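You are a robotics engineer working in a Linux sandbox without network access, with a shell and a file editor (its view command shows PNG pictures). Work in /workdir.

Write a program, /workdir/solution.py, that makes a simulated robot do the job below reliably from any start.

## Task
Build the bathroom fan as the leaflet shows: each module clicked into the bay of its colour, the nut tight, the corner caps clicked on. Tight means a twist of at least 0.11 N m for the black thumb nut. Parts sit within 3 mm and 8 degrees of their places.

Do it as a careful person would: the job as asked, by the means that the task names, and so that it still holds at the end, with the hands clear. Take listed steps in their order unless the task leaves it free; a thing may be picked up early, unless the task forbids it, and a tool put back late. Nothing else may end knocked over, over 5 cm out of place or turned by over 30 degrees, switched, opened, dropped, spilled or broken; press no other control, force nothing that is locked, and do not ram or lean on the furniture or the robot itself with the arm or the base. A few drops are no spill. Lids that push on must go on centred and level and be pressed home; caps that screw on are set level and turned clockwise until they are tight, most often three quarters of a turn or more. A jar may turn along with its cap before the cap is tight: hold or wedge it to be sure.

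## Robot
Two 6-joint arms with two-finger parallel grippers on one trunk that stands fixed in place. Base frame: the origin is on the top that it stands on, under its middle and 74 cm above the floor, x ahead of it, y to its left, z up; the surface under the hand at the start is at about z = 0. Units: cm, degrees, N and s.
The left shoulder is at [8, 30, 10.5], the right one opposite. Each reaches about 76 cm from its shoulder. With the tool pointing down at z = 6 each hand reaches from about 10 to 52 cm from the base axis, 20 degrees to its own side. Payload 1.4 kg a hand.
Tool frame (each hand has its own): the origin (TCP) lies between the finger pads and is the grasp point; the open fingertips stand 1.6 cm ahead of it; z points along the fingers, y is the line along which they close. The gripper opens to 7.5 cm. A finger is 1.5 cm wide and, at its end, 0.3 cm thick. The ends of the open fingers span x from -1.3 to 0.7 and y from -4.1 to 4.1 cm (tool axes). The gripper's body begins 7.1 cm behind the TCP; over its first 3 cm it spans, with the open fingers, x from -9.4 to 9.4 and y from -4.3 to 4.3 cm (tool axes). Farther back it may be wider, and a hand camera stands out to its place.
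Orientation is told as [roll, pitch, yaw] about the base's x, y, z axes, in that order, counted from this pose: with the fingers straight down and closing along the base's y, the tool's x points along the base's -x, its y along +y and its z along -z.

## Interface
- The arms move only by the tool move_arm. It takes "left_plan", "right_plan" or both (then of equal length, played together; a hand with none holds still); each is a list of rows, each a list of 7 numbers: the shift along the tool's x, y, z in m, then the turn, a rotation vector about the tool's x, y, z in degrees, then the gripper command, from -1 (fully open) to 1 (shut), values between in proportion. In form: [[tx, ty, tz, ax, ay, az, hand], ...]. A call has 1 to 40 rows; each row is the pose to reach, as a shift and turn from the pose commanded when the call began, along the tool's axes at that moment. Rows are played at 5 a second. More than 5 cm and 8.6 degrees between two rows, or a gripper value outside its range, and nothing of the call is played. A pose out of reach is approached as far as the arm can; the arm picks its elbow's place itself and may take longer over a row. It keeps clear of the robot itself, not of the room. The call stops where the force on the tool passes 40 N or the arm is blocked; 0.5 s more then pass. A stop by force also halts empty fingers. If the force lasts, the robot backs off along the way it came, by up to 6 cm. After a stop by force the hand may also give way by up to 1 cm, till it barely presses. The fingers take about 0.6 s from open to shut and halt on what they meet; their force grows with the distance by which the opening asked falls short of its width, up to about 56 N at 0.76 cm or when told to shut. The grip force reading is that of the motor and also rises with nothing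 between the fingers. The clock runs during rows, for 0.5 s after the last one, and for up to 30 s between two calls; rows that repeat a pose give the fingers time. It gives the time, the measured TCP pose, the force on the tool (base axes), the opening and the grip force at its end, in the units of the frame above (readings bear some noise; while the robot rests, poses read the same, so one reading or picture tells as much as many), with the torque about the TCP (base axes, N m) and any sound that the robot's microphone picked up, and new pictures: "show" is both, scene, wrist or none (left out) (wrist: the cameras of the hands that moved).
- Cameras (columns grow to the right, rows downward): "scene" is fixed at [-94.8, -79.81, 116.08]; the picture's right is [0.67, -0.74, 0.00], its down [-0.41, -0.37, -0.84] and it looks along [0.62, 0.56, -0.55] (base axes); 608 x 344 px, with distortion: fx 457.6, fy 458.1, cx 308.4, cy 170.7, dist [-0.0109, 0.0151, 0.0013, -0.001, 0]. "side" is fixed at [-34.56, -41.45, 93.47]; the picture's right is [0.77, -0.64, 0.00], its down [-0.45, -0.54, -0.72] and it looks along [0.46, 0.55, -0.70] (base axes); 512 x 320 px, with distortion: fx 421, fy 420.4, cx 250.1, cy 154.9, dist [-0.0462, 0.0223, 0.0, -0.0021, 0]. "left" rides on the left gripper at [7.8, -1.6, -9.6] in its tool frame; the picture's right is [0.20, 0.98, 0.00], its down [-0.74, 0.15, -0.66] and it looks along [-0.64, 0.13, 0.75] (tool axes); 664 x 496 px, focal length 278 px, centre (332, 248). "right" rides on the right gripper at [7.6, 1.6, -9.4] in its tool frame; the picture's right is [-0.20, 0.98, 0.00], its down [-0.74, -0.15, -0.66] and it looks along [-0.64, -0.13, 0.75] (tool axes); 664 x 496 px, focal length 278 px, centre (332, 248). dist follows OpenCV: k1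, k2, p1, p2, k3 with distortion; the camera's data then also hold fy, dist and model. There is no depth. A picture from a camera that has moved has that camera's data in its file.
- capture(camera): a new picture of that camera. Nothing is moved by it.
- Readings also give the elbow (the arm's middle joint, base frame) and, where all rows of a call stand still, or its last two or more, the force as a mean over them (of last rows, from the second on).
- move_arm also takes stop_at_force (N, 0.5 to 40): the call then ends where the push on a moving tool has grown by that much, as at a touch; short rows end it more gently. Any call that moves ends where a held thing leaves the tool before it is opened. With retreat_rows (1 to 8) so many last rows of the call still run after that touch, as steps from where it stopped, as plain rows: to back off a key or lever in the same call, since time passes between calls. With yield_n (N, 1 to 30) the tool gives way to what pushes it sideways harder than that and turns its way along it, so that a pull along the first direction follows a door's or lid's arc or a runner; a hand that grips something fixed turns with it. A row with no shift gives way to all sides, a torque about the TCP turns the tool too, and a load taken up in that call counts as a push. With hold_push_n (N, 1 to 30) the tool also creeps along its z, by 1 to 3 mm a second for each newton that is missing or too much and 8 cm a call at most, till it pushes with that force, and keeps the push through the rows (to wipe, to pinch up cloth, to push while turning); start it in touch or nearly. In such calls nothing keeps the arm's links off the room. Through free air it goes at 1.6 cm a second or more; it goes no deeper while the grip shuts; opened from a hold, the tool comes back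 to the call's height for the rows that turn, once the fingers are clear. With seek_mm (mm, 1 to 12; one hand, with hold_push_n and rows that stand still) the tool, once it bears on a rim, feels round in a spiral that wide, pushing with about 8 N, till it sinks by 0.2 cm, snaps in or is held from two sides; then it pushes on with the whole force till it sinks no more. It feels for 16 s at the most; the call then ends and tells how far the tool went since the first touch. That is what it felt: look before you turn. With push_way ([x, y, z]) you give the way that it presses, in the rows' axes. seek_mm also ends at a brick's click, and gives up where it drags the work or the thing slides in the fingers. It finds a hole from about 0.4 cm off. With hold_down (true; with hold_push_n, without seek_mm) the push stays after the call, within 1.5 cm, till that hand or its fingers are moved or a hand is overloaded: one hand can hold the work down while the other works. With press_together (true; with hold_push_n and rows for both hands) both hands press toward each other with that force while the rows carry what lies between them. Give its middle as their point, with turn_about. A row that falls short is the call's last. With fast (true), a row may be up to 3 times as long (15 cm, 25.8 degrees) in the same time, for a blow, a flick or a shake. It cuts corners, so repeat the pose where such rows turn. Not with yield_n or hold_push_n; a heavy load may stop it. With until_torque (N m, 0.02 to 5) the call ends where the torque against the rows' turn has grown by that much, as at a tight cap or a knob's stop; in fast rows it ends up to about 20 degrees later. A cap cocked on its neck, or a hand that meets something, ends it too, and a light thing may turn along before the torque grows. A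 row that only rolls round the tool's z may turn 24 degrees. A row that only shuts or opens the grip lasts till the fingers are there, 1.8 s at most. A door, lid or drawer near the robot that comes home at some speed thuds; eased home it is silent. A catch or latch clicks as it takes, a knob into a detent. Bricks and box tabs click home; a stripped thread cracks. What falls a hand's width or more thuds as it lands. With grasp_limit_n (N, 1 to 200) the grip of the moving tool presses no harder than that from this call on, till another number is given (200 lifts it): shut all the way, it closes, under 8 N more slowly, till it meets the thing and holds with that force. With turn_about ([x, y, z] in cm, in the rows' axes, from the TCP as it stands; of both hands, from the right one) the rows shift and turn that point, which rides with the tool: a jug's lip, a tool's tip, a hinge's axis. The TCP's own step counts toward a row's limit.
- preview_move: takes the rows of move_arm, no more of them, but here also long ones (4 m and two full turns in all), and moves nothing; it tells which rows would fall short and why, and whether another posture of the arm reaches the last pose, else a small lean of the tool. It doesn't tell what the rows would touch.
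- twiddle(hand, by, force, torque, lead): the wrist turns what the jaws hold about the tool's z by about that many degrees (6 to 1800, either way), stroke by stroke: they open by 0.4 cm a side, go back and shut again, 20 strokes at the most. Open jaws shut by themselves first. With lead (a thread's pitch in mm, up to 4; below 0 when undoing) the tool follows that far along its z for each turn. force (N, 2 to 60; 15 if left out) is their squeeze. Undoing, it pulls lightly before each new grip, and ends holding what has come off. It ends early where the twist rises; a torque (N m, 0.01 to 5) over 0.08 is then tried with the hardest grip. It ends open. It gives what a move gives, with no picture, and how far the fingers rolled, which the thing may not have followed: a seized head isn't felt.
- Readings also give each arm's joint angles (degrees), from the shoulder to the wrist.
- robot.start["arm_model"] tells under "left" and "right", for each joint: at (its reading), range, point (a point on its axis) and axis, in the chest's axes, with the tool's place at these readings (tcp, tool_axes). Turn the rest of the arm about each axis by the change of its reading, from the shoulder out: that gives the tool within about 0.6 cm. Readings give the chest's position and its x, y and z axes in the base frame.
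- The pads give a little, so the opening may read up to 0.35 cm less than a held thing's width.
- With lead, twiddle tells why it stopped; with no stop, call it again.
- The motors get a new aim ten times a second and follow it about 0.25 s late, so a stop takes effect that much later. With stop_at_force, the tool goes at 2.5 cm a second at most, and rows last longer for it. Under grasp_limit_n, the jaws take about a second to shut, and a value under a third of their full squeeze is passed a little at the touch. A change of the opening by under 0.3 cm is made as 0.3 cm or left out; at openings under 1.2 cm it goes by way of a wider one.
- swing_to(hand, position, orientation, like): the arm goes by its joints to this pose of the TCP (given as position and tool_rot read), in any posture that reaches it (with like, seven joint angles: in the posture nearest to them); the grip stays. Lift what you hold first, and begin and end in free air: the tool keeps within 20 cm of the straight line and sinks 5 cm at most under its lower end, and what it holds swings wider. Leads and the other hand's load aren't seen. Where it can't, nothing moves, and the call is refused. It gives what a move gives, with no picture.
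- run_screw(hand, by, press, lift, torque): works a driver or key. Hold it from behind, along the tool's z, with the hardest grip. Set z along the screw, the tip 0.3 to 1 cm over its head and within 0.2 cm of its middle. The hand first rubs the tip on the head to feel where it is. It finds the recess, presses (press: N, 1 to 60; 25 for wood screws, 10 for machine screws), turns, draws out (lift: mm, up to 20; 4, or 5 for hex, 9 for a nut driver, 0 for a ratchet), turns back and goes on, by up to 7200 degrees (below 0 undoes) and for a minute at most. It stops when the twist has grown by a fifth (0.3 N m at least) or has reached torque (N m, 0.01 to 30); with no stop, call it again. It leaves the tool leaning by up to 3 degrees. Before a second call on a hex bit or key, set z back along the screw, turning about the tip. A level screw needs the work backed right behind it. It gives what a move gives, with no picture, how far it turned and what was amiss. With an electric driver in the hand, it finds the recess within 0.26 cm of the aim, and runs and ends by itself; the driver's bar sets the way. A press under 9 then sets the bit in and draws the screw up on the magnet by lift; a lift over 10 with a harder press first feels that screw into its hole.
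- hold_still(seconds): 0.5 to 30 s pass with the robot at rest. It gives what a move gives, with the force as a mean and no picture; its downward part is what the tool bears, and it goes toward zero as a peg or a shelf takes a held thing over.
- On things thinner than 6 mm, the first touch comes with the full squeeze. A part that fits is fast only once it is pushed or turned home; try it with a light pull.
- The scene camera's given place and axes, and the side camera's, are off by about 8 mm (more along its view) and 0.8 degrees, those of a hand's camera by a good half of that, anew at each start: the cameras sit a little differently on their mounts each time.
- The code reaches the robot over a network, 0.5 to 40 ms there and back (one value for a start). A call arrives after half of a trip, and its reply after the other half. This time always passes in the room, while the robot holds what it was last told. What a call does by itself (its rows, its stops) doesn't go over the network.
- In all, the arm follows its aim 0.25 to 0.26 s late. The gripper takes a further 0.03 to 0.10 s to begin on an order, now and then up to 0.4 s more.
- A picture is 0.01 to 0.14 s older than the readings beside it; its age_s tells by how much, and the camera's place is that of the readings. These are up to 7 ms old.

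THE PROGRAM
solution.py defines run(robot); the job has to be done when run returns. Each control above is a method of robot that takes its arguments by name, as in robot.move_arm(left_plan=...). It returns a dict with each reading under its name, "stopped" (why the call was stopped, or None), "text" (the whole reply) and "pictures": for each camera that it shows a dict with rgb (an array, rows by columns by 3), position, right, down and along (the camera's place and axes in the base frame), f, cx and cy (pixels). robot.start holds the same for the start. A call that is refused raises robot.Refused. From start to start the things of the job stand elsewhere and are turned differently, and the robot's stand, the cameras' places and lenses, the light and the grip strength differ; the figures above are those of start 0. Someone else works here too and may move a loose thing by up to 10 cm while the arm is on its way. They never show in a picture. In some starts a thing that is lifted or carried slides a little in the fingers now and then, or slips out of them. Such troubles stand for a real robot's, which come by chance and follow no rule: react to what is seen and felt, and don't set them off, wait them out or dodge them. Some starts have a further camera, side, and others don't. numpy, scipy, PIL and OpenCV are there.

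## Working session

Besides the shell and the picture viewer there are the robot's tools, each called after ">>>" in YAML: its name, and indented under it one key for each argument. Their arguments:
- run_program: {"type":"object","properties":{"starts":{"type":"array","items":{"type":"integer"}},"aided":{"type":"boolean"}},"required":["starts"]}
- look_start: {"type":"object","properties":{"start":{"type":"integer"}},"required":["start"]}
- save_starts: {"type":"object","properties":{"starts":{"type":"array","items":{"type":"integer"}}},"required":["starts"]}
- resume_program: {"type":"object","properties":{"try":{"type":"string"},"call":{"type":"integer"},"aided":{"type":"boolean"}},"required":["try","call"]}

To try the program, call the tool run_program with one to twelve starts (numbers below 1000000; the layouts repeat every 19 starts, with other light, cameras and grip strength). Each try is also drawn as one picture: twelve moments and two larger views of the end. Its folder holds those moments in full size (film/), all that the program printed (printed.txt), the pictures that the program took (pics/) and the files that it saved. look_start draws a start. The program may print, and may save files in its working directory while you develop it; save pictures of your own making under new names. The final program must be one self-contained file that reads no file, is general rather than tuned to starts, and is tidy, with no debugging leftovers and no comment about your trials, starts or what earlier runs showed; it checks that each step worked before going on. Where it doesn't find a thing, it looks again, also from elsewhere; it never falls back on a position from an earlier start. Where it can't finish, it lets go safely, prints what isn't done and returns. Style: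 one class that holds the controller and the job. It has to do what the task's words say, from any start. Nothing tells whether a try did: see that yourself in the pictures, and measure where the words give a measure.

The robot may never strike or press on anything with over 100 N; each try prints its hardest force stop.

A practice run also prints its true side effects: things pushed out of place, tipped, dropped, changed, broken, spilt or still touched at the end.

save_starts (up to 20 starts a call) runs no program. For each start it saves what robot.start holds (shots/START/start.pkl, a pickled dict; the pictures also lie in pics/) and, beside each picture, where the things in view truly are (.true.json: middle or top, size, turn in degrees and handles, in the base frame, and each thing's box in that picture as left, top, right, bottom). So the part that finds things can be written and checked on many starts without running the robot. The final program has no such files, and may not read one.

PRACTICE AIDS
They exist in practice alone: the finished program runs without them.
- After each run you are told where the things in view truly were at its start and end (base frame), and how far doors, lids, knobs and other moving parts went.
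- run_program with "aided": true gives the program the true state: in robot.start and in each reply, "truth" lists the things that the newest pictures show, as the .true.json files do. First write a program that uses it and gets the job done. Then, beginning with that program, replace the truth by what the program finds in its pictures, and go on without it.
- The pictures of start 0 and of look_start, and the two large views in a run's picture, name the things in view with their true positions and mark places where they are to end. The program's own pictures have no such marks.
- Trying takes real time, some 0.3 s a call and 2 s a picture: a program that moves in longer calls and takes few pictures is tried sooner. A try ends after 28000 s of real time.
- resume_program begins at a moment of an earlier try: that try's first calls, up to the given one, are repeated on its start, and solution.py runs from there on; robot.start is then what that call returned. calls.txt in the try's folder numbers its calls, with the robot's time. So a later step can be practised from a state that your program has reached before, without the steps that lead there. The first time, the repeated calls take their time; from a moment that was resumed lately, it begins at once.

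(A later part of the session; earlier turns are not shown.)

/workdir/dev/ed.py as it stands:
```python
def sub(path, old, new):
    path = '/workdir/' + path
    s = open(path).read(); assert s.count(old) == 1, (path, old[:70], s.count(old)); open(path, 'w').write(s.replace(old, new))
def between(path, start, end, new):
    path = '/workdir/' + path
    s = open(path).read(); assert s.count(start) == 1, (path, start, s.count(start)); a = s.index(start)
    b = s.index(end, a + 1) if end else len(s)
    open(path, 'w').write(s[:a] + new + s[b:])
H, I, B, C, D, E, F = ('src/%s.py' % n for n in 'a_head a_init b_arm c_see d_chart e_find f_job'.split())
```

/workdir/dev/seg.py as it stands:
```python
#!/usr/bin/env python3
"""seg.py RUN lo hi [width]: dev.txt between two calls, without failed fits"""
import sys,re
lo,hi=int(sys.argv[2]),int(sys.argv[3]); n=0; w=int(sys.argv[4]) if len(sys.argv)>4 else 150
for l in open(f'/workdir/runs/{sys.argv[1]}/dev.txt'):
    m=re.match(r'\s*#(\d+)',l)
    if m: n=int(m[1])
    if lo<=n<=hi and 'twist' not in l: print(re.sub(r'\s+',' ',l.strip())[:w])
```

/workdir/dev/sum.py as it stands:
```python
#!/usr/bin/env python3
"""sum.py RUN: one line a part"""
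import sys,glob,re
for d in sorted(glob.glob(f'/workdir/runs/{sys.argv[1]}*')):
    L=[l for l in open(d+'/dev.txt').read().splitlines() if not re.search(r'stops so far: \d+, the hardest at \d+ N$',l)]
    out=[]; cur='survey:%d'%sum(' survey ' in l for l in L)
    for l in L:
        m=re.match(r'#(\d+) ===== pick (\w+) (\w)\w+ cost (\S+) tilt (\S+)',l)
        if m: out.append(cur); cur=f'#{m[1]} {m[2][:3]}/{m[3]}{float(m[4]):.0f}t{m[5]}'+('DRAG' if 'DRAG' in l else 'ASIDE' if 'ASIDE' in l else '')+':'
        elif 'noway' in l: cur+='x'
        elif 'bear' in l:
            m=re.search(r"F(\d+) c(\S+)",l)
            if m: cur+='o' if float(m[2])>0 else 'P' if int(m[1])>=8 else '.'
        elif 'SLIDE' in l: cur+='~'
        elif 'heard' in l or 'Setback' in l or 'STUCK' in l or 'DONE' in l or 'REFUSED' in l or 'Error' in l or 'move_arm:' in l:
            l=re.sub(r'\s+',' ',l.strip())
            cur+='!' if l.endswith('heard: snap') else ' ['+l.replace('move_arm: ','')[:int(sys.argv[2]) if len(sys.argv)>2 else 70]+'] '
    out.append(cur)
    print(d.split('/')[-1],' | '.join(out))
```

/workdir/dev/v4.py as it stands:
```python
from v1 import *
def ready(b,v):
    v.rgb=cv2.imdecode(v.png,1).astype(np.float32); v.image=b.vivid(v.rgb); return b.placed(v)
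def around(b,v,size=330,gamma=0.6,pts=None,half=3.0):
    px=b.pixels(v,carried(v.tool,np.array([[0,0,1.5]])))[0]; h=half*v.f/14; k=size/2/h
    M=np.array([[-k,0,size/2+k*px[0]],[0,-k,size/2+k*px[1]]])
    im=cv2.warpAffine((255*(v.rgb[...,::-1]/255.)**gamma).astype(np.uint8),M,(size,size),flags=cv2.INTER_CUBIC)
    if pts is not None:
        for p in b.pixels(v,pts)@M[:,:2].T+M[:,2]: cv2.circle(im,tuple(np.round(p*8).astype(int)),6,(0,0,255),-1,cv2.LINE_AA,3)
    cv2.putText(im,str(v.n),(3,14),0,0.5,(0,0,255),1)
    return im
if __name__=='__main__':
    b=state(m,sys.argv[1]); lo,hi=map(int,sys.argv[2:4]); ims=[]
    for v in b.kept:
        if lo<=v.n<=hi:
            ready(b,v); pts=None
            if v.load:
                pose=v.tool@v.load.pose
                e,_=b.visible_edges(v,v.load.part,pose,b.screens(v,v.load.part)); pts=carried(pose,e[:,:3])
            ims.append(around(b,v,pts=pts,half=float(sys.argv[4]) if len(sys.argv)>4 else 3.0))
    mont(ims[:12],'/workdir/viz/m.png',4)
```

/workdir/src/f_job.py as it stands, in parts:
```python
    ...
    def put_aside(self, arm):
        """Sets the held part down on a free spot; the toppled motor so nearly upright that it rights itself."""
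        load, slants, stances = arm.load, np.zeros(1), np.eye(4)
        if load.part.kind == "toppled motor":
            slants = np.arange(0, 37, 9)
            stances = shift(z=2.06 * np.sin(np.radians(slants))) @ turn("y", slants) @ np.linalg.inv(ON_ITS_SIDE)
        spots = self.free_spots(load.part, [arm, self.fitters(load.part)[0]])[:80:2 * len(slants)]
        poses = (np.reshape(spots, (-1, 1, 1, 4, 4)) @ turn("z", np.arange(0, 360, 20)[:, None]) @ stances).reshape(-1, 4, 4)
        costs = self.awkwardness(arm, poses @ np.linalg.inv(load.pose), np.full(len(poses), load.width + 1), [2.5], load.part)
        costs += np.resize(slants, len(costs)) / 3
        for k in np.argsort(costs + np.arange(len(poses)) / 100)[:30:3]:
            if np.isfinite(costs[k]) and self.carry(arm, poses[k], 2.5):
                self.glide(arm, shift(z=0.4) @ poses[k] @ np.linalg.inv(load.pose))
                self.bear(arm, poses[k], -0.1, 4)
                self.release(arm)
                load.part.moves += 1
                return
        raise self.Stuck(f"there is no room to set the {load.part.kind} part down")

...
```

>>> run_program:
  starts: [146,147,148,149,150,151,152,153,154,155,156,157]

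```text
start 146: the program ran to its end; ended at 1147 s after 611 calls; force stops 0; side effects: none; picture: runs/043_start146/film.png
truly, at the start (base frame, cm): fan motor middle [17.6, 46.6, 3.6], turned 41.0 degrees; grey impeller middle [30.9, 64.9, 1.2], turned 89.0 degrees; fan grille middle [34.6, 47.9, 1.9], turned 81.0 degrees; green timer module middle [17.4, -9.5, 0.9], turned 92.0 degrees; orange terminal block middle [23.4, 10.9, 0.9], turned 4.0 degrees; black capacitor middle [40.2, 23.4, 0.9], turned 162.0 degrees; blue damp sensor middle [35.9, 7.5, 0.9], turned -141.0 degrees; black thumb nut middle [7.3, 13.7, 0.7], turned -77.0 degrees; grey corner cap middle [28.9, 10.9, 0.7], turned 83.0 degrees; grey corner cap middle [39.0, -16.4, 0.7], turned 92.0 degrees; grey corner cap middle [11.7, -2.9, 0.7], turned 74.0 degrees; grey corner cap middle [21.6, 5.9, 0.7], turned 178.0 degrees; fan carton middle [52.1, -26.9, 8.5], turned -99.0 degrees; fan housing middle [26.5, 25.0, 5.9], turned -90.0 degrees; leaflet middle [61.8, 12.9, 13.3], turned -90.0 degrees
truly, at the end (base frame, cm): grey impeller middle [26.4, 25.0, 6.7], turned -38.0 degrees; fan grille middle [26.6, 24.9, 9.5], turned 0.0 degrees; black capacitor middle [26.5, 31.1, 8.3], turned 90.0 degrees; grey corner cap middle [19.9, 18.3, 10.5], turned 84.0 degrees; grey corner cap middle [33.1, 31.6, 10.5], turned 154.0 degrees; grey corner cap middle [33.1, 18.4, 10.5], turned -165.0 degrees; fan carton middle [52.1, -26.9, 8.5], turned -99.0 degrees; fan housing middle [26.5, 25.0, 5.9], turned -90.0 degrees
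DONE t=1147

start 147: the program ran to its end; ended at 1110 s after 596 calls; force stops 0; side effects: none; picture: runs/043_start147/film.png
truly, at the start (base frame, cm): fan motor middle [21.6, 63.4, 3.6], turned 178.0 degrees; grey impeller middle [13.0, 53.6, 1.2], turned 34.0 degrees; fan grille middle [36.7, 49.9, 1.9], turned 93.0 degrees; green timer module middle [45.3, 19.7, 0.9], turned -141.0 degrees; orange terminal block middle [31.0, 11.7, 0.9], turned 110.0 degrees; black capacitor middle [25.6, 4.0, 0.9], turned -108.0 degrees; blue damp sensor middle [23.4, -2.5, 0.9], turned 18.0 degrees; black thumb nut middle [43.7, 7.7, 0.7], turned 65.0 degrees; grey corner cap middle [13.9, 19.0, 0.7], turned -51.0 degrees; grey corner cap middle [31.6, -0.1, 0.7], turned 129.0 degrees; grey corner cap middle [38.6, 6.5, 0.7], turned -16.0 degrees; grey corner cap middle [41.4, 26.8, 0.7], turned -154.0 degrees; fan carton middle [52.0, -27.0, 8.5], turned -99.0 degrees; fan housing middle [26.5, 25.0, 5.9], turned -90.0 degrees; leaflet middle [60.9, 25.0, 13.3], turned -90.0 degrees
truly, at the end (base frame, cm): fan motor middle [26.5, 25.0, 5.4], turned 88.0 degrees; grey impeller middle [26.4, 25.1, 6.7], turned -60.0 degrees; fan grille middle [26.6, 25.0, 9.5], turned 90.0 degrees; green timer module middle [32.6, 25.0, 8.3], turned -90.0 degrees; orange terminal block middle [20.3, 25.0, 8.3], turned 89.0 degrees; black capacitor middle [26.5, 31.2, 8.3], turned -90.0 degrees; blue damp sensor middle [26.5, 18.9, 8.3], turned 90.0 degrees; black thumb nut middle [26.5, 25.0, 8.6], turned 92.0 degrees; grey corner cap middle [33.1, 18.4, 10.5], turned -53.0 degrees; grey corner cap middle [19.9, 18.4, 10.5], turned 128.0 degrees;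 grey corner cap middle [33.1, 31.6, 10.5], turned 13.0 degrees; fan carton middle [52.0, -27.0, 8.5], turned -99.0 degrees; fan housing middle [26.5, 25.0, 5.9], turned -90.0 degrees
DONE t=1110

start 148: the program ran to its end; ended at 1266 s after 633 calls; force stops 0; side effects: none; picture: runs/043_start148/film.png
truly, at the start (base frame, cm): fan motor middle [16.0, 47.2, 3.6], turned 169.0 degrees; grey impeller middle [24.6, 67.5, 1.2], turned 178.0 degrees; fan grille middle [33.9, 47.7, 1.9], turned -64.0 degrees; green timer module middle [29.6, -4.4, 0.9], turned -41.0 degrees; orange terminal block middle [45.1, -6.4, 0.9], turned -93.0 degrees; black capacitor middle [9.4, 18.0, 0.9], turned -149.0 degrees; blue damp sensor middle [32.7, 10.5, 0.9], turned -165.0 degrees; black thumb nut middle [22.9, -2.2, 0.7], turned -72.0 degrees; grey corner cap middle [15.9, 24.5, 0.7], turned 177.0 degrees; grey corner cap middle [31.5, 6.4, 0.7], turned -10.0 degrees; grey corner cap middle [24.2, 11.1, 0.7], turned 27.0 degrees; grey corner cap middle [22.6, 1.9, 0.7], turned -155.0 degrees; fan carton middle [52.0, -27.0, 8.5], turned -99.0 degrees; fan housing middle [26.5, 25.0, 5.9], turned -90.0 degrees; leaflet middle [58.8, 23.3, 13.3], turned -93.0 degrees
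truly, at the end (base frame, cm): fan motor middle [26.5, 24.9, 5.4], turned 88.0 degrees; grey impeller middle [26.5, 24.9, 6.7], turned 86.0 degrees; fan grille middle [26.5, 25.1, 9.5], turned -90.0 degrees; green timer module middle [32.7, 25.0, 8.3], turned -89.0 degrees; black capacitor middle [26.5, 31.1, 8.3], turned -89.0 degrees; grey corner cap middle [33.1, 18.4, 10.5], turned 176.0 degrees; grey corner cap middle [33.1, 31.6, 10.5], turned 50.0 degrees; grey corner cap middle [19.9, 18.4, 10.5], turned -63.0 degrees; fan carton middle [52.0, -27.0, 8.5], turned -99.0 degrees; fan housing middle [26.5, 25.0, 5.9], turned -90.0 degrees
DONE t=1266

start 149: the program ran to its end; ended at 1231 s after 628 calls; force stops 0; side effects: none; picture: runs/043_start149/film.png
truly, at the start (base frame, cm): fan motor middle [43.4, 24.6, 3.6], turned -70.0 degrees; grey impeller middle [19.7, 51.3, 1.2], turned 151.0 degrees; fan grille middle [40.8, 46.6, 1.9], turned 90.0 degrees; green timer module middle [47.3, 10.3, 0.9], turned 117.0 degrees; orange terminal block middle [18.7, 1.1, 0.9], turned 176.0 degrees; black capacitor middle [21.3, 42.4, 0.9], turned -138.0 degrees; blue damp sensor middle [28.4, 6.5, 0.9], turned 129.0 degrees; black thumb nut middle [13.0, 12.6, 0.7], turned 141.0 degrees; grey corner cap middle [15.9, -10.5, 0.7], turned -89.0 degrees; grey corner cap middle [23.0, 8.6, 0.7], turned 46.0 degrees; grey corner cap middle [39.8, 17.4, 0.7], turned 90.0 degrees; grey corner cap middle [48.0, 4.0, 0.7], turned 42.0 degrees; fan carton middle [52.0, -27.0, 8.5], turned -99.0 degrees; fan housing middle [26.5, 25.0, 5.9], turned -90.0 degrees; leaflet middle [62.6, 18.6, 13.3], turned -89.0 degrees
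truly, at the end (base frame, cm): fan motor middle [26.5, 25.0, 5.4], turned -92.0 degrees; grey impeller middle [26.5, 24.9, 6.7], turned 90.0 degrees; fan grille middle [26.5, 25.0, 9.5], turned 90.0 degrees; green timer module middle [32.6, 25.1, 8.3], turned 90.0 degrees; orange terminal block middle [20.3, 25.1, 8.3], turned -91.0 degrees; black capacitor middle [26.5, 31.2, 8.3], turned 90.0 degrees; blue damp sensor middle [26.5, 18.9, 8.3], turned 90.0 degrees; black thumb nut middle [26.5, 25.0, 8.6], turned 169.0 degrees; grey corner cap middle [33.1, 18.5, 10.5], turned -29.0 degrees; grey corner cap middle [19.9, 31.7, 10.5], turned 107.0 degrees; grey corner cap middle [19.9, 18.5, 10.5], turned 29.0 degrees; grey corner cap middle [33.1, 31.7, 10.5], turned -79.0 degrees; fan carton middle [52.0, -27.0, 8.5], turned -99.0 degrees; fan housing middle [26.5, 25.1, 5.9], turned -90.0 degrees
DONE t=1231

start 150: the program ran to its end; ended at 182 s after 81 calls; force stops 0; side effects: none; picture: runs/043_start150/film.png
truly, at the start (base frame, cm): fan motor middle [13.7, 46.5, 3.6], turned -21.0 degrees; grey impeller middle [20.7, 66.9, 1.2], turned 53.0 degrees; fan grille middle [27.0, 48.5, 1.9], turned -89.0 degrees; green timer module middle [19.7, -12.7, 0.9], turned -13.0 degrees; orange terminal block middle [15.5, 4.8, 0.9], turned 5.0 degrees; black capacitor middle [11.6, 23.3, 0.9], turned 16.0 degrees; blue damp sensor middle [41.7, 24.6, 0.9], turned 9.0 degrees; black thumb nut middle [25.1, -12.7, 0.7], turned 14.0 degrees; grey corner cap middle [31.2, -10.6, 0.7], turned -51.0 degrees; grey corner cap middle [41.6, 34.5, 0.7], turned -1.0 degrees; grey corner cap middle [42.2, 20.5, 0.7], turned -157.0 degrees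; grey corner cap middle [24.7, 5.5, 0.7], turned -63.0 degrees; fan carton middle [52.0, -27.0, 8.5], turned -99.0 degrees; fan housing middle [26.5, 25.0, 5.9], turned -90.0 degrees; leaflet middle [58.8, 29.6, 13.3], turned -100.0 degrees
truly, at the end (base frame, cm): fan motor middle [14.8, 40.4, 2.1], turned -8.0 degrees; grey impeller middle [20.7, 66.9, 1.2], turned 53.0 degrees; fan grille middle [27.0, 48.5, 1.9], turned -89.0 degrees; green timer module middle [19.7, -12.7, 0.9], turned -13.0 degrees; orange terminal block middle [15.5, 4.8, 0.9], turned 5.0 degrees; black capacitor middle [11.6, 23.3, 0.9], turned 16.0 degrees; blue damp sensor middle [41.7, 24.6, 0.9], turned 9.0 degrees; black thumb nut middle [25.1, -12.7, 0.7], turned 14.0 degrees; grey corner cap middle [31.2, -10.6, 0.7], turned -51.0 degrees; grey corner cap middle [41.6, 34.5, 0.7], turned -1.0 degrees; grey corner cap middle [42.2, 20.5, 0.7], turned -157.0 degrees; grey corner cap middle [24.7, 5.5, 0.7], turned -63.0 degrees; fan carton middle [52.0, -27.0, 8.5], turned -99.0 degrees; fan housing middle [26.5, 25.0, 5.9], turned -90.0 degrees
STUCK

start 151: the program ran to its end; ended at 1232 s after 639 calls; force stops 0; side effects: none; picture: runs/043_start151/film.png
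truly, at the start (base frame, cm): fan motor middle [42.4, 32.3, 3.6], turned -78.0 degrees; grey impeller middle [13.3, 55.6, 1.2], turned -105.0 degrees; fan grille middle [40.4, 51.6, 1.9], turned -47.0 degrees; green timer module middle [33.2, -4.6, 0.9], turned -33.0 degrees; orange terminal block middle [28.1, 0.7, 0.9], turned -152.0 degrees; black capacitor middle [11.5, -1.0, 0.9], turned -51.0 degrees; blue damp sensor middle [16.7, -6.1, 0.9], turned 45.0 degrees; black thumb nut middle [41.7, 23.4, 0.7], turned -131.0 degrees; grey corner cap middle [36.8, 13.4, 0.7], turned -169.0 degrees; grey corner cap middle [30.5, 9.6, 0.7], turned 116.0 degrees; grey corner cap middle [26.4, 5.1, 0.7], turned 39.0 degrees; grey corner cap middle [38.6, -10.8, 0.7], turned 176.0 degrees; fan carton middle [52.0, -27.0, 8.5], turned -99.0 degrees; fan housing middle [26.5, 25.0, 5.9], turned -90.0 degrees; leaflet middle [57.9, 15.4, 13.3], turned -94.0 degrees
truly, at the end (base frame, cm): fan motor middle [26.5, 25.0, 5.4], turned 88.0 degrees; grey impeller middle [26.5, 24.9, 6.7], turned 137.0 degrees; fan grille middle [26.5, 25.1, 9.5], turned -90.0 degrees; green timer module middle [32.7, 25.0, 8.3], turned -91.0 degrees; black capacitor middle [26.5, 31.2, 8.3], turned -90.0 degrees; blue damp sensor middle [26.5, 18.9, 8.3], turned 90.0 degrees; grey corner cap middle [19.9, 18.5, 10.5], turned -108.0 degrees; grey corner cap middle [33.1, 31.6, 10.5], turned 103.0 degrees; grey corner cap middle [33.1, 18.4, 10.5], turned -33.0 degrees; fan carton middle [52.0, -27.0, 8.5], turned -99.0 degrees; fan housing middle [26.5, 25.0, 5.9], turned -90.0 degrees
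DONE t=1232

start 152: the program ran to its end; ended at 1471 s after 704 calls; force stops 0; side effects: none; picture: runs/043_start152/film.png
truly, at the start (base frame, cm): fan motor middle [15.5, 42.9, 3.6], turned 175.0 degrees; grey impeller middle [20.5, 63.3, 1.2], turned 104.0 degrees; fan grille middle [32.7, 47.2, 1.9], turned -83.0 degrees; green timer module middle [18.1, -9.2, 0.9], turned -92.0 degrees; orange terminal block middle [30.6, 6.7, 0.9], turned 16.0 degrees; black capacitor middle [11.6, 6.5, 0.9], turned -110.0 degrees; blue damp sensor middle [29.2, -12.7, 0.9], turned -71.0 degrees; black thumb nut middle [7.8, 16.1, 0.7], turned 176.0 degrees; grey corner cap middle [18.1, 6.4, 0.7], turned -106.0 degrees; grey corner cap middle [26.0, 1.7, 0.7], turned 71.0 degrees; grey corner cap middle [30.5, 2.7, 0.7], turned -82.0 degrees; grey corner cap middle [28.5, 11.9, 0.7], turned 161.0 degrees; fan carton middle [52.0, -27.0, 8.5], turned -99.0 degrees; fan housing middle [26.5, 25.0, 5.9], turned -90.0 degrees; leaflet middle [57.6, 18.7, 13.3], turned -103.0 degrees
truly, at the end (base frame, cm): fan motor middle [26.5, 25.0, 5.4], turned 88.0 degrees; grey impeller middle [26.4, 25.0, 6.7], turned -20.0 degrees; fan grille middle [26.6, 25.1, 9.5], turned -90.0 degrees; green timer module middle [32.7, 25.1, 8.3], turned -90.0 degrees; grey corner cap middle [33.1, 31.7, 10.5], turned -45.0 degrees; grey corner cap middle [19.9, 18.5, 10.5], turned -81.0 degrees; grey corner cap middle [33.1, 18.5, 10.5], turned 100.0 degrees; fan carton middle [52.0, -27.0, 8.5], turned -99.0 degrees; fan housing middle [26.5, 25.1, 5.9], turned -90.0 degrees
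DONE t=1472

start 153: the program ran to its end; ended at 1278 s after 677 calls; force stops 0; side effects: none; picture: runs/043_start153/film.png
truly, at the start (base frame, cm): fan motor middle [12.3, 14.4, 3.6], turned 134.0 degrees; grey impeller middle [22.3, 70.7, 1.2], turned -177.0 degrees; fan grille middle [26.6, 51.1, 1.9], turned -76.0 degrees; green timer module middle [42.0, 33.9, 0.9], turned -145.0 degrees; orange terminal block middle [32.8, 5.2, 0.9], turned -164.0 degrees; black capacitor middle [39.6, 5.2, 0.9], turned 2.0 degrees; blue damp sensor middle [0.5, 19.5, 0.9], turned -130.0 degrees; black thumb nut middle [37.7, 12.1, 0.7], turned 112.0 degrees; grey corner cap middle [39.8, 0.0, 0.7], turned 98.0 degrees; grey corner cap middle [14.3, -1.0, 0.7], turned 162.0 degrees; grey corner cap middle [25.8, 3.0, 0.7], turned 105.0 degrees; grey corner cap middle [13.7, 8.1, 0.7], turned 164.0 degrees; fan carton middle [52.0, -27.0, 8.5], turned -99.0 degrees; fan housing middle [26.5, 25.0, 5.9], turned -90.0 degrees; leaflet middle [58.7, 24.0, 13.3], turned -96.0 degrees
truly, at the end (base frame, cm): fan motor middle [26.5, 25.0, 5.4], turned 88.0 degrees; grey impeller middle [26.4, 24.9, 6.7], turned 22.0 degrees; fan grille middle [26.6, 25.0, 9.5], turned -90.0 degrees; green timer module middle [32.7, 25.0, 8.3], turned 91.0 degrees; blue damp sensor middle [26.5, 18.9, 8.3], turned -90.0 degrees; grey corner cap middle [33.1, 18.4, 10.5], turned 127.0 degrees; grey corner cap middle [33.1, 31.6, 10.5], turned -119.0 degrees; grey corner cap middle [19.9, 18.4, 10.5], turned 108.0 degrees; grey corner cap middle [19.9, 31.6, 10.5], turned -136.0 degrees; fan carton middle [52.0, -27.0, 8.5], turned -99.0 degrees; fan housing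 middle [26.5, 25.0, 5.9], turned -90.0 degrees
DONE t=1278

start 154: the program ran to its end; ended at 1376 s after 689 calls; force stops 0; side effects: none; picture: runs/043_start154/film.png
truly, at the start (base frame, cm): fan motor middle [15.8, 53.5, 3.6], turned -52.0 degrees; grey impeller middle [31.3, 62.2, 1.2], turned 151.0 degrees; fan grille middle [31.7, 46.1, 1.9], turned -92.0 degrees; green timer module middle [12.1, 13.5, 0.9], turned -39.0 degrees; orange terminal block middle [22.6, -14.6, 0.9], turned 123.0 degrees; black capacitor middle [28.3, 8.7, 0.9], turned 29.0 degrees; blue damp sensor middle [37.8, -8.2, 0.9], turned -156.0 degrees; black thumb nut middle [20.9, 0.3, 0.7], turned 5.0 degrees; grey corner cap middle [41.8, 23.7, 0.7], turned 30.0 degrees; grey corner cap middle [33.7, 13.4, 0.7], turned -75.0 degrees; grey corner cap middle [12.3, 26.0, 0.7], turned -25.0 degrees; grey corner cap middle [37.7, 11.3, 0.7], turned -82.0 degrees; fan carton middle [52.0, -27.0, 8.5], turned -99.0 degrees; fan housing middle [26.5, 25.0, 5.9], turned -90.0 degrees; leaflet middle [56.8, 24.8, 13.3], turned -87.0 degrees
truly, at the end (base frame, cm): fan motor middle [26.5, 25.0, 5.4], turned 88.0 degrees; grey impeller middle [26.6, 24.9, 6.7], turned 117.0 degrees; fan grille middle [26.6, 25.0, 9.5], turned -180.0 degrees; orange terminal block middle [20.4, 25.0, 8.3], turned 90.0 degrees; black capacitor middle [26.5, 31.2, 8.3], turned 90.0 degrees; blue damp sensor middle [26.5, 18.9, 8.3], turned -89.0 degrees; grey corner cap middle [19.9, 31.6, 10.5], turned 118.0 degrees; grey corner cap middle [33.1, 18.4, 10.5], turned -142.0 degrees; grey corner cap middle [33.1, 31.6, 10.5], turned -175.0 degrees; grey corner cap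 middle [19.9, 18.4, 10.5], turned -23.0 degrees; fan carton middle [52.0, -27.0, 8.5], turned -99.0 degrees; fan housing middle [26.5, 25.0, 5.9], turned -90.0 degrees
DONE t=1376

start 155: the program ran to its end; ended at 1169 s after 619 calls; force stops 0; side effects: none; picture: runs/043_start155/film.png
truly, at the start (base frame, cm): grey impeller middle [23.3, 57.9, 1.2], turned 55.0 degrees; fan grille middle [40.6, 49.0, 1.9], turned -6.0 degrees; green timer module middle [23.8, 8.9, 0.9], turned 21.0 degrees; orange terminal block middle [38.2, 4.2, 0.9], turned 93.0 degrees; black capacitor middle [42.5, 18.5, 0.9], turned -95.0 degrees; blue damp sensor middle [21.4, 1.0, 0.9], turned 27.0 degrees; black thumb nut middle [37.1, 11.7, 0.7], turned 70.0 degrees; grey corner cap middle [39.8, -12.5, 0.7], turned 24.0 degrees; grey corner cap middle [38.7, 22.6, 0.7], turned 89.0 degrees; grey corner cap middle [36.4, -8.7, 0.7], turned 159.0 degrees; grey corner cap middle [27.3, -6.8, 0.7], turned 41.0 degrees; fan carton middle [52.0, -26.9, 8.5], turned -99.0 degrees; fan housing middle [26.5, 25.0, 5.9], turned -90.0 degrees; leaflet middle [62.0, 27.1, 13.3], turned -90.0 degrees
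truly, at the end (base frame, cm): fan motor middle [26.5, 25.1, 5.4], turned -92.0 degrees; grey impeller middle [26.4, 25.1, 6.7], turned -11.0 degrees; fan grille middle [26.5, 25.1, 9.5], turned -90.0 degrees; green timer module middle [32.6, 25.0, 8.3], turned -90.0 degrees; grey corner cap middle [33.0, 18.4, 10.5], turned 84.0 degrees; grey corner cap middle [19.8, 18.5, 10.5], turned -140.0 degrees; grey corner cap middle [33.1, 31.6, 10.5], turned 104.0 degrees; fan carton middle [52.0, -26.9, 8.5], turned -99.0 degrees; fan housing middle [26.5, 25.0, 5.9], turned -90.0 degrees
DONE t=1169

start 156: the program ran to its end; ended at 1264 s after 654 calls; force stops 0; side effects: none; picture: runs/043_start156/film.png
truly, at the start (base frame, cm): fan motor middle [26.0, 62.7, 3.6], turned 150.0 degrees; grey impeller middle [14.8, 56.6, 1.2], turned -118.0 degrees; fan grille middle [37.6, 46.5, 1.9], turned 48.0 degrees; green timer module middle [13.4, 21.5, 0.9], turned 39.0 degrees; orange terminal block middle [13.5, -13.2, 0.9], turned 91.0 degrees; black capacitor middle [14.9, 12.2, 0.9], turned -15.0 degrees; blue damp sensor middle [6.0, 10.8, 0.9], turned 47.0 degrees; black thumb nut middle [22.9, 11.7, 0.7], turned 54.0 degrees; grey corner cap middle [44.5, 23.6, 0.7], turned 56.0 degrees; grey corner cap middle [39.8, 26.8, 0.7], turned 14.0 degrees; grey corner cap middle [35.9, 8.6, 0.7], turned 48.0 degrees; grey corner cap middle [29.4, 2.6, 0.7], turned 77.0 degrees; fan carton middle [52.0, -27.0, 8.5], turned -99.0 degrees; fan housing middle [26.5, 25.0, 5.9], turned -90.0 degrees; leaflet middle [61.2, 23.3, 13.3], turned -89.0 degrees
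truly, at the end (base frame, cm): fan motor middle [26.5, 25.0, 5.4], turned 88.0 degrees; grey impeller middle [26.6, 24.9, 6.7], turned 153.0 degrees; fan grille middle [26.6, 25.0, 9.5], turned 0.0 degrees; green timer module middle [32.7, 25.0, 8.3], turned 90.0 degrees; black capacitor middle [26.5, 31.2, 8.3], turned 89.0 degrees; grey corner cap middle [33.2, 18.4, 10.5], turned 145.0 degrees; grey corner cap middle [33.1, 31.6, 10.5], turned 13.0 degrees; grey corner cap middle [20.0, 18.4, 10.5], turned 48.0 degrees; grey corner cap middle [19.9, 31.6, 10.5], turned 139.0 degrees; fan carton middle [52.0, -27.0, 8.5], turned -99.0 degrees; fan housing middle [26.6, 25.0, 5.9], turned -90.0 degrees
DONE t=1264

start 157: the program ran to its end; ended at 1463 s after 693 calls; force stops 0; side effects: none; picture: runs/043_start157/film.png
truly, at the start (base frame, cm): fan motor middle [41.9, 17.9, 3.6], turned -4.0 degrees; grey impeller middle [58.2, 11.9, 1.2], turned 118.0 degrees; fan grille middle [57.7, -9.8, 1.9], turned 106.0 degrees; green timer module middle [21.4, 14.5, 0.9], turned 44.0 degrees; orange terminal block middle [29.8, -16.4, 0.9], turned -96.0 degrees; black capacitor middle [48.3, 5.0, 0.9], turned 67.0 degrees; blue damp sensor middle [4.5, 12.6, 0.9], turned -131.0 degrees; black thumb nut middle [11.8, 11.8, 0.7], turned 9.0 degrees; grey corner cap middle [4.3, -8.2, 0.7], turned -164.0 degrees; grey corner cap middle [40.2, -9.0, 0.7], turned 107.0 degrees; grey corner cap middle [21.6, 1.4, 0.7], turned -103.0 degrees; grey corner cap middle [16.2, 24.3, 0.7], turned -117.0 degrees; leaflet middle [37.2, -34.7, 13.3], turned -178.0 degrees; fan housing middle [35.0, 3.5, 5.9], turned 180.0 degrees
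truly, at the end (base frame, cm): fan motor middle [35.0, 3.5, 5.4], turned -2.0 degrees; grey impeller middle [35.0, 3.4, 6.7], turned 126.0 degrees; fan grille middle [34.9, 3.5, 9.5], turned 180.0 degrees; green timer module middle [34.9, -2.6, 8.3], turned -1.0 degrees; orange terminal block middle [35.0, 9.7, 8.3], turned 1.0 degrees; black capacitor middle [41.1, 3.5, 8.3], turned 0.0 degrees; blue damp sensor middle [28.8, 3.5, 8.3], turned 179.0 degrees; black thumb nut middle [35.0, 3.5, 8.6], turned 134.0 degrees; grey corner cap middle [28.3, -3.1, 10.5], turned -104.0 degrees; grey corner cap middle [41.6, 10.1, 10.5], turned 106.0 degrees; grey corner cap middle [41.5, -3.1, 10.5], turned 106.0 degrees; grey corner cap middle [28.4, 10.1, 10.5], turned -117.0 degrees; leaflet middle [37.2, -34.7, 13.3], turned -178.0 degrees; fan housing middle [35.0, 3.5, 5.9], turned 180.0 degrees
DONE t=1463
```

```bash
cd /workdir; python3 dev/sum.py 043 60 | sed 's/Setback: the //g; s/ part / /g' | cut -c1-900; grep -v " q0\.[0-5]\| off " runs/043_start150/dev.txt | cut -c1-200 | tail -14
```

```text
043_start146 survey:12 | #41 mot/l2t10:.o.P | #64 imp/l0t0:....P | #86 nut/l0t0:..P | #412 blu/l0t0:...PP!P | #435 bla/l1t0:...P!P | #458 ora/l1t0:...P!P | #481 gre/l1t0:..P!P | #504 gri/l0t0: [grille has moved]  | #508 gri/l0t0:.o.P | #527 cap/l4t5:.o..!P | #548 cap/l3t0:...!P | #567 cap/l3t0:..!P | #587 cap/l7t30: [cap has moved]  | #590 cap/l7t30:..!P [DONE t=1147] 
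043_start147 survey:9 | #31 mot/l3t10:..P | #52 imp/l0t0:....P | #73 nut/l0t0:..oP | #401 blu/l0t0:..o.PP!P | #425 bla/l0t0:...P!P | #447 ora/l2t5:...PP!P | #470 gre/l7t0:..o.PP!P | #494 gri/l0t0:..P | #513 cap/l6t0:...!P | #534 cap/l3t0:..!P | #552 cap/l5t10:.o!P | #571 cap/l3t0:.o..!P [DONE t=1110] 
043_start148 survey:15 | #44 mot/l3t10:~..P | #64 imp/l0t0:....P | #86 nut/l0t0:..ooP | #415 blu/l1t0:..o.P!P | #439 bla/l18t15:..oo.PP!P | #465 ora/l5t20: [orange has moved]  | #468 ora/l6t25:..oPP!P | #491 gre/l1t0:...P!P | #513 gri/l0t0:.oo.P | #536 cap/l3t5:...!P | #555 cap/l5t15:...!P | #575 cap/l15t35DRAG: | #593 cap/l7t5:..!P | #612 cap/l3t0:.o.!P [DONE t=1266] 
043_start149 survey:15 | #38 mot/l5t10:..P | #60 imp/l0t0:....P | #81 nut/l0t0:..oP | #409 blu/l1t0:...PP!P | #433 bla/l1t0:...P!P | #459 ora/l1t0:..ooP!P | #483 gre/l7t10: [green isn't where it was]  | #489 gre/l8t10:..oo.oo.oP!P | #524 gri/l1t5:..P | #546 cap/l4t5:...!P | #567 cap/l5t5:..!P | #585 cap/l3t5:..!P | #604 cap/l8t15:.o!P [DONE t=1231] 
043_start150 survey:14 | #43 mot/l3t10: [#53 stopped in row 5 (left hand): the held thing left the to]  [arm was stopped on its way]  [#63 left hand out of reach, approached as far as the arm can]  [STUCK] 
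043_start151 survey:18 | #52 mot/l6t10:...P | #74 imp/l2t0:....P | #97 nut/l3t0:..oP | #425 blu/l1t0:..o.PP!P | #451 bla/l2t0:...P!P | #473 ora/l1t0:...P!P | #497 gre/l1t0:...PP!P | #522 gri/l0t0: [grille isn't where it was]  | #529 gri/l4t10:..P | #547 cap/l3t0:.o.!.. | #568 cap/l3t0:...!P | #591 cap/l4t0:..!P | #616 cap/l3t0:...!P [DONE t=1232] 
043_start152 survey:22 | #39 mot/l3t10:..P | #59 imp/l2t0:....P | #81 nut/l0t0: [nut isn't where it was]  | #86 nut/l0t0:..oo.oo.oo.P | #429 blu/l2t0:..ooPPPP.oo.oo.ooPPPP.oo [blue doesn't go in] . | #501 blu/l0t0:..oo.PP!P | #531 bla/l1t0:...P!P | #555 ora/l1t0:...P!P | #580 gre/l1t0:...PP!P | #604 gri/l0t0:.o.P | #626 cap/l3t0:.o..!P | #646 cap/l3t0:.o.!P | #665 cap/l3t5:...!P | #685 cap/l3t0:.!. [DONE t=1472] 
043_start153 survey:21 | #38 mot/l3t10:..P | #59 imp/l3t5: [impeller isn't where it was]  | #65 imp/l1t0:....P | #87 nut/l1t0:..P | #414 blu/l5t21DRAG:xxxx | #463 blu/l15t30ASIDE:. | #478 blu/l1t0:..o.P!P | #502 bla/l1t0:...P!P | #525 ora/l1t0:...P!P | #548 gre/l5t0:...P!P | #572 gri/l1t5:.o.P | #594 cap/l4t5:...!P | #616 cap/l3t0:..!P | #635 cap/l3t5:.o.!P | #656 cap/l3t5:...!P [DONE t=1278] 
043_start154 survey:30 | #67 mot/l3t10: [#78 heard: thud, thud | stopped in row 11 (left hand): the h]  [arm was stopped on its way] . | #104 mot/l3t10:..P | #125 imp/l0t0:....P | #147 nut/l0t0:..oP | #474 blu/l3t15:..PP!P | #497 bla/l0t0:...P!P | #520 ora/l2t0:...P!P | #544 gre/l1t0:..PP!P | #566 gri/l1t0:.o.P | #586 cap/l8t5:...!P | #606 cap/l4t0:...!P | #627 cap/l4t10:..!Pxxx | #648 cap/l23t40DRAG: | #664 cap/l4t5:..!P [DONE t=1376] 
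043_start155 survey:15 | #40 mot/l3t10:..P | #60 imp/l1t5:....P | #82 nut/l0t0:..oP | #411 blu/l0t0:...P!P | #433 bla/l2t0:..P!P | #456 ora/l2t5:...P!P | #479 gre/l2t0:..P!P | #501 gri/l2t5: [grille isn't where it was]  | #508 gri/l6t15:..P | #528 cap/l11t0:.!.. | #547 cap/l6t15:.o.!P | #566 cap/l6t25: [cap isn't where it was]  | #574 cap/l6t25:.o!P | #596 cap/l4t5:..!P [DONE t=1169] 
043_start156 survey:17 | #32 mot/l3t10:.o.P | #53 imp/l3t0: [impeller isn't where it was]  | #59 imp/l0t0:....P | #80 nut/l0t0:..P | #408 blu/l1t0:...PP!P | #430 bla/l0t0:..P!P | #454 ora/l2t0:...PPPP! | #481 gre/l1t0DRAG: | #504 gre/l1t0DRAG: | #524 gre/l21t0:..P!P | #547 gri/l0t0:.o.P | #569 cap/l3t0:...!P | #589 cap/l3t0:.o..!P | #611 cap/l5t0:...!P | #632 cap/l6t5:.o.!P [DONE t=1264] 
043_start157 survey:37 | #76 mot/l5t10: [motor has moved]  | #79 mot/l2t10:..P | #96 imp/l6t25:...P | #114 nut/l1t0:..P | #443 blu/l1t0:...PP!P | #466 bla/l6t10:..PPPP! | #507 ora/r5t20:..PP!P | #530 gre/r2t5:..ooPPPP.ooPPPP.o.PPPPP!P | #583 gri/r6t25:..P | #603 cap/r8t35:.o.!P [#624 right hand out of reach, approached as far as the arm c]  | #626 cap/l4t0:...!P | #649 cap/l4t10:.!P | #669 cap/l7t25:.!P [DONE t=1463] 
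#34 survey right [ 30. -11. 114.  66.  10. -30.] cam [ 15. -15.  22.] miss ['motor', 'impeller', 'nut', 'black', 'green', 'grille']
#39 survey left [-30. -12. 114.  83.  -5.  23.] cam [10. 19. 24.] miss ['motor', 'impeller', 'black', 'grille']
#41 survey left [ -5. -21. 120.  76.  21.  35.] cam [15. 23. 20.] miss ['motor', 'impeller', 'grille']
#43 survey left [58. 16. 92. 40.  4. 36.] cam [31. 54. 16.] miss ['impeller']
#43 ===== pick motor left cost 3.1 tilt 10 w 5.7 t=119 [13.76 46.71] -> [26.64 24.93  1.8 ]
  #53 move_arm: stopped in row 5 (left hand): the held thing left the tool; the commanded pose is now the measured one
Setback: the arm was stopped on its way
#57 survey left [ 61. -18. 112.  82.   9. -30.] cam [ 4. 40. 26.] miss ['motor']
#57 ===== pick toppled motor left cost 65.4 tilt 20 w 5.7 t=144 [13.3 38.1] -> ASIDE
  #63 move_arm: left hand out of reach, approached as far as the arm can: row 1 (row 1: the arm would meet the robot's body; short by 0.3 cm and 0.0 degrees)
Stopped: there is no room to set the toppled motor part down
While withdrawing: there is no room to set the toppled motor part down
Not done: toppled motor, impeller, nut, blue, black, orange, green, grille, cap, cap, cap, cap
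STUCK
```

```bash
cd /workdir; python3 dev/seg.py 043_start152 429 485 130 | grep -v "off -\?0.0[0-2] -\?0.0[0-2] -\?0.0[0-2] " | head -70
```

```text
#431 blue q1.00 n47 off -0.31 -0.13 0.03 0.0 -0.1 1.4
#429 ===== pick blue left cost 1.6 tilt 0 w 3.4 t=802 [ 29.55 -12.89] -> [26.49 18.74 7.4 ]
#434 blue q0.87 n41 off 0.10 0.08 0.04 0.0 -0.0 -0.9
#435 blue q0.81 n38 off 0.00 -0.02 0.04 -0.2 -0.1 -0.0
#436 blue q0.79 n37 off 0.01 0.01 0.04 -0.2 -0.1 -0.3
#438 blue q0.91 n21 off 0.04 0.09 0.04 -0.2 0.0 -0.6
#438 blue q0.91 n21 off 0.04 0.09 0.05 -0.2 -0.1 -0.4
#442 bear blue h0.15 F2 c0.0 -> Fz 4 at [ 0. -0.05 0.24] None
#443 rim correction [ 0.14 -0.03 -0.21]
#444 blue q0.97 n61 off 0.04 0.01 -0.09 -0.1 0.5 0.2
#444 housing q0.88 n187 off -0.06 -0.04 -0.12 0.0 0.1 0.0
#445 blue q0.97 n61 off 0.05 0.01 -0.07 0.0 0.4 0.2
#445 housing q0.81 n163 off -0.04 -0.06 -0.12 0.1 0.1 -0.0
#446 bear blue h0.15 F2 c0.0 -> Fz 6 at [ 0.02 -0.17 0.51] None
#447 bear blue h0.30 F3 c0.2 -> Fz 4 at [0.05 0.03 0.26] None
#448 bear blue h0.30 F3 c0.5 -> Fz 3 at [ 0.11 -0.04 0.29] None
#449 bear (press) F9 c0.0 Fz 10 [-0.01 0. 0.18 -0.03 -0.32 -0.15]
#450 bear (press) F14 c0.0 Fz 16 [-0.01 0. 0.15 -0.04 -0.11 -0.24]
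#451 bear (press) F19 c0.0 Fz 20 [-0.02 0.01 0.1 -0.14 -0.11 -0.14]
#452 bear (press) F24 c0.0 Fz 24 [ 0. 0.05 0.05 -0.15 -0.01 -0.03]
#453 blue q0.97 n61 off 0.05 0.02 -0.07 0.2 0.4 0.2
#453 housing q0.88 n188 off 0.05 0.02 -0.10 -0.0 -0.0 0.1
#454 blue q0.97 n61 off 0.05 0.01 -0.07 0.0 0.3 0.2
#454 housing q0.83 n167 off 0.05 0.06 -0.10 -0.1 0.0 0.3
#455 bear blue h0.15 F2 c0.0 -> Fz 5 at [-0.03 -0.06 0.48] None
#456 bear blue h0.30 F3 c0.2 -> Fz 7 at [-0.01 -0.03 0.47] None
#457 bear blue h0.30 F3 c0.5 -> Fz 6 at [0.09 0.02 0.48] None
#458 blue q0.95 n60 off 0.05 0.01 -0.07 -0.1 0.3 0.2
#458 housing q0.87 n181 off 0.03 -0.02 -0.11 -0.0 0.0 0.1
#459 blue q0.97 n61 off 0.04 0.02 -0.06 0.2 0.2 -0.0
#459 housing q0.83 n168 off 0.02 -0.00 -0.11 -0.0 0.0 0.1
#460 bear blue h0.15 F2 c0.0 -> Fz 6 at [-0.07 -0.09 0.47] None
#461 bear blue h0.30 F3 c0.2 -> Fz 6 at [-0.02 -0.08 0.47] None
#462 bear blue h0.30 F3 c0.5 -> Fz 6 at [-0.03 -0.11 0.47] None
#463 blue q0.95 n60 off 0.05 0.01 -0.07 -0.0 0.2 0.1
#463 housing q0.87 n180 off 0.01 0.03 -0.08 -0.1 0.1 0.2
#464 blue q0.97 n61 off 0.05 0.01 -0.06 -0.1 0.2 0.0
#464 housing q0.84 n168 off 0.02 0.01 -0.11 -0.0 -0.0 0.1
#465 blue q0.97 n62 off -0.04 -0.02 -0.01 -0.4 1.5 0.4
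#465 housing q0.84 n159 off 0.05 0.02 -0.10 -0.1 -0.0 0.2
#466 bear blue h0.15 F2 c0.0 -> Fz 4 at [-0.11 -0.08 0.25] None
#467 bear blue h0.30 F3 c0.2 -> Fz 2 at [-0.05 -0.12 0.23] None
#468 bear blue h0.30 F3 c0.5 -> Fz 2 at [-0.01 -0.13 0.26] None
#469 bear (press) F9 c0.0 Fz 9 [ 0.06 -0.04 0.14 -0.27 -0.35 -0.11]
#470 bear (press) F14 c0.0 Fz 15 [ 0.05 -0.03 0.11 -0.17 -0.35 -0.11]
#471 bear (press) F19 c0.0 Fz 19 [ 0.03 -0.02 0.06 -0.07 -0.25 -0.2 ]
#472 bear (press) F24 c0.0 Fz 24 [ 0.02 -0.03 0.02 -0.08 -0.05 -0.19]
#473 blue q0.97 n61 off 0.07 0.01 -0.05 0.0 -0.2 -0.1
#473 housing q0.85 n188 off 0.00 -0.02 -0.12 -0.1 0.0 0.2
#474 blue q0.97 n61 off 0.06 0.01 -0.06 0.1 -0.3 -0.1
#474 housing q0.83 n171 off -0.01 -0.01 -0.13 0.0 -0.0 0.1
#475 bear blue h0.15 F2 c0.0 -> Fz 6 at [-0.09 -0.18 0.47] None
#476 bear blue h0.30 F3 c0.2 -> Fz 5 at [-0.01 -0.08 0.5 ] None
#477 bear blue h0.30 F3 c0.5 -> Fz 5 at [ 0.02 -0.04 0.49] None
Setback: the blue part doesn't go in
#480 blue q0.95 n60 off -0.02 0.09 -0.09 0.6 -0.0 -0.1
#482 bear blue h-0.10 F4 c0.0 -> Fz 7 at [ 0.03 -0.38 0.11] None
```

```bash
cd /workdir/dev; python3 v4.py 043_start152 436 470 2.6
```

```text
(no output)
```

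View /workdir/viz/m.png

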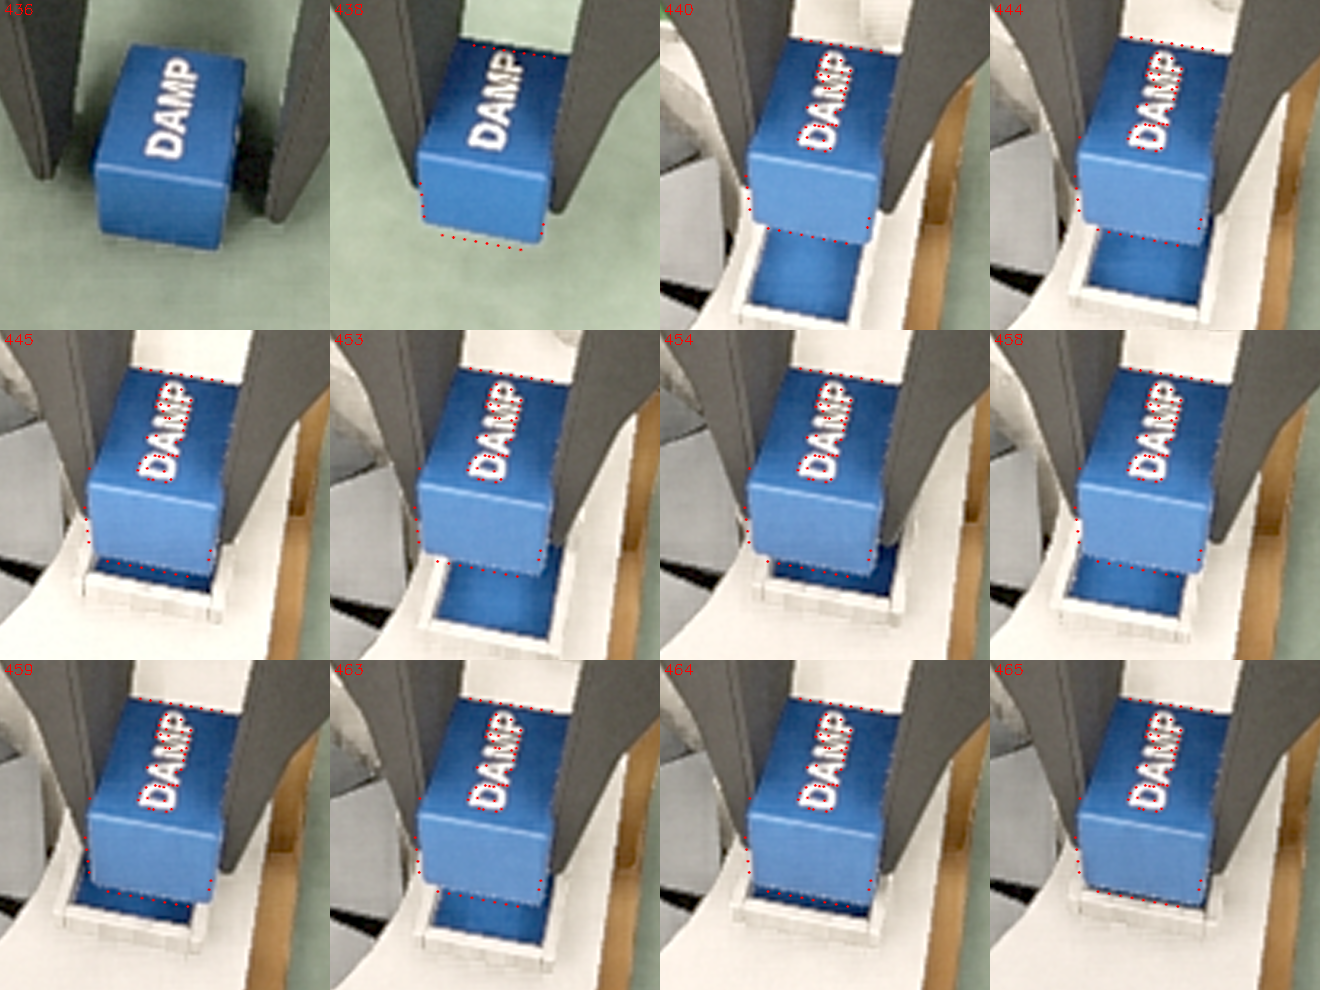

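```bash
cd /workdir/dev; python3 - <<'EOF'
from ed import *
sub(F,'slants = np.arange(0, 37, 9)','slants = np.array([0, 12, 24, 34, 90])')
sub(F,'"""Sets the held part down on a free spot; the toppled motor so nearly upright that it rights itself."""',
      '"""Sets the held part down on a free spot; the toppled motor, if need be, only steep enough to right itself, or flat."""')
EOF
./go.sh job; sed -n '/def put_aside/,/raise self.Stuck/p' ../src/f_job.py; python3 seg.py 043_start154 74 104 150 | grep -v " q0\.[0-5]" | head -30
```

```text
2123 lines
    def put_aside(self, arm):
        """Sets the held part down on a free spot; the toppled motor, if need be, only steep enough to right itself, or flat."""
        load, slants, stances = arm.load, np.zeros(1), np.eye(4)
        if load.part.kind == "toppled motor":
            slants = np.array([0, 12, 24, 34, 90])
            stances = shift(z=2.06 * np.sin(np.radians(slants))) @ turn("y", slants) @ np.linalg.inv(ON_ITS_SIDE)
        spots = self.free_spots(load.part, [arm, self.fitters(load.part)[0]])[:80:2 * len(slants)]
        poses = (np.reshape(spots, (-1, 1, 1, 4, 4)) @ turn("z", np.arange(0, 360, 20)[:, None]) @ stances).reshape(-1, 4, 4)
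        costs = self.awkwardness(arm, poses @ np.linalg.inv(load.pose), np.full(len(poses), load.width + 1), [2.5], load.part)
        costs += np.resize(slants, len(costs)) / 3
        for k in np.argsort(costs + np.arange(len(poses)) / 100)[:30:3]:
            if np.isfinite(costs[k]) and self.carry(arm, poses[k], 2.5):
                self.glide(arm, shift(z=0.4) @ poses[k] @ np.linalg.inv(load.pose))
                self.bear(arm, poses[k], -0.1, 4)
                self.release(arm)
                load.part.moves += 1
                return
        raise self.Stuck(f"there is no room to set the {load.part.kind} part down")
#74 motor q0.88 n97 off -0.01 0.07 0.08 0.0 -0.1 -0.4
#74 motor q0.87 n96 off 0.02 -0.02 0.03 -0.0 -0.0 -1.8
#76 motor q0.88 n91 off 0.01 0.01 0.02 0.2 -0.0 -0.0
#76 motor q0.87 n90 off 0.03 -0.01 0.05 0.2 -0.0 -0.0
#78 move_arm: heard: thud, thud | stopped in row 11 (left hand): the held thing left the tool; the commanded pose is now the measured one
Setback: the arm was stopped on its way
#82 survey left [ 19. -1. 103. 81. 16. 37.] cam [25. 30. 21.] miss ['motor']
#82 toppled motor q0.69 n76 off 1.92 -2.67 -0.17 0.1 -0.1 26.7
#82 toppled motor q0.72 n79 off 1.91 -2.67 -0.17 0.1 -0.1 -2.9
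#84 survey left [ 13. -11. 102. 82. 9. 54.] cam [26. 25. 26.] miss ['motor']
#86 survey left [73. 35. 69. 81. 20. 1.] cam [14. 59. 18.] miss ['motor']
#86 toppled motor q0.67 n74 off 1.48 -0.99 0.23 0.1 -0.0 26.4
#86 toppled motor q0.67 n74 off 1.48 -0.99 0.23 0.1 -0.0 -3.5
#86 toppled motor q0.67 n74 off 1.48 -0.99 0.23 0.1 -0.1 -33.5
#86 toppled motor q0.83 n91 off 0.57 -2.32 0.18 0.4 -0.1 -3.5
#86 toppled motor q0.83 n91 off 0.57 -2.32 0.18 0.3 -0.1 -33.5
#89 toppled motor q0.65 n72 off 0.26 0.31 0.28 0.0 -0.0 -1.4
#86 ===== pick toppled motor left cost 17.2 tilt 40 w 5.7 t=236 [ 8.07 69.66] -> ASIDE
#92 toppled motor q0.69 n76 off 0.08 -0.06 0.24 0.2 -0.1 2.5
#94 toppled motor q0.69 n66 off -0.02 -0.00 -0.07 1.9 0.5 -2.3
#94 toppled motor q0.78 n85 off 0.03 0.11 -0.18 -2.8 0.5 0.6
#96 toppled motor q0.69 n66 off 0.00 -0.01 -0.01 -0.1 0.2 -0.1
#96 toppled motor q0.71 n70 off -0.04 0.01 -0.21 0.7 1.7 1.2
#98 bear toppled motor h-0.10 F4 c0.0 -> Fz 6 at [ 0.05 -0.03 0.21] None
#104 survey left [100. -25. 122. 74. -3. -44.] cam [-2. 38. 21.] miss ['motor']
#104 motor q0.72 n84 off -0.15 -1.03 0.02 -0.2 0.1 7.2
#104 motor q0.71 n78 off -0.16 -1.03 0.02 -0.1 0.1 -20.9
#104 motor q0.84 n92 off -0.02 -0.03 0.02 -0.1 0.2 -4.0
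#104 ===== pick motor left cost 2.9 tilt 10 w 5.7 t=275 [ 5.84 56.95] -> [26.5 25.13 1.8 ]
```

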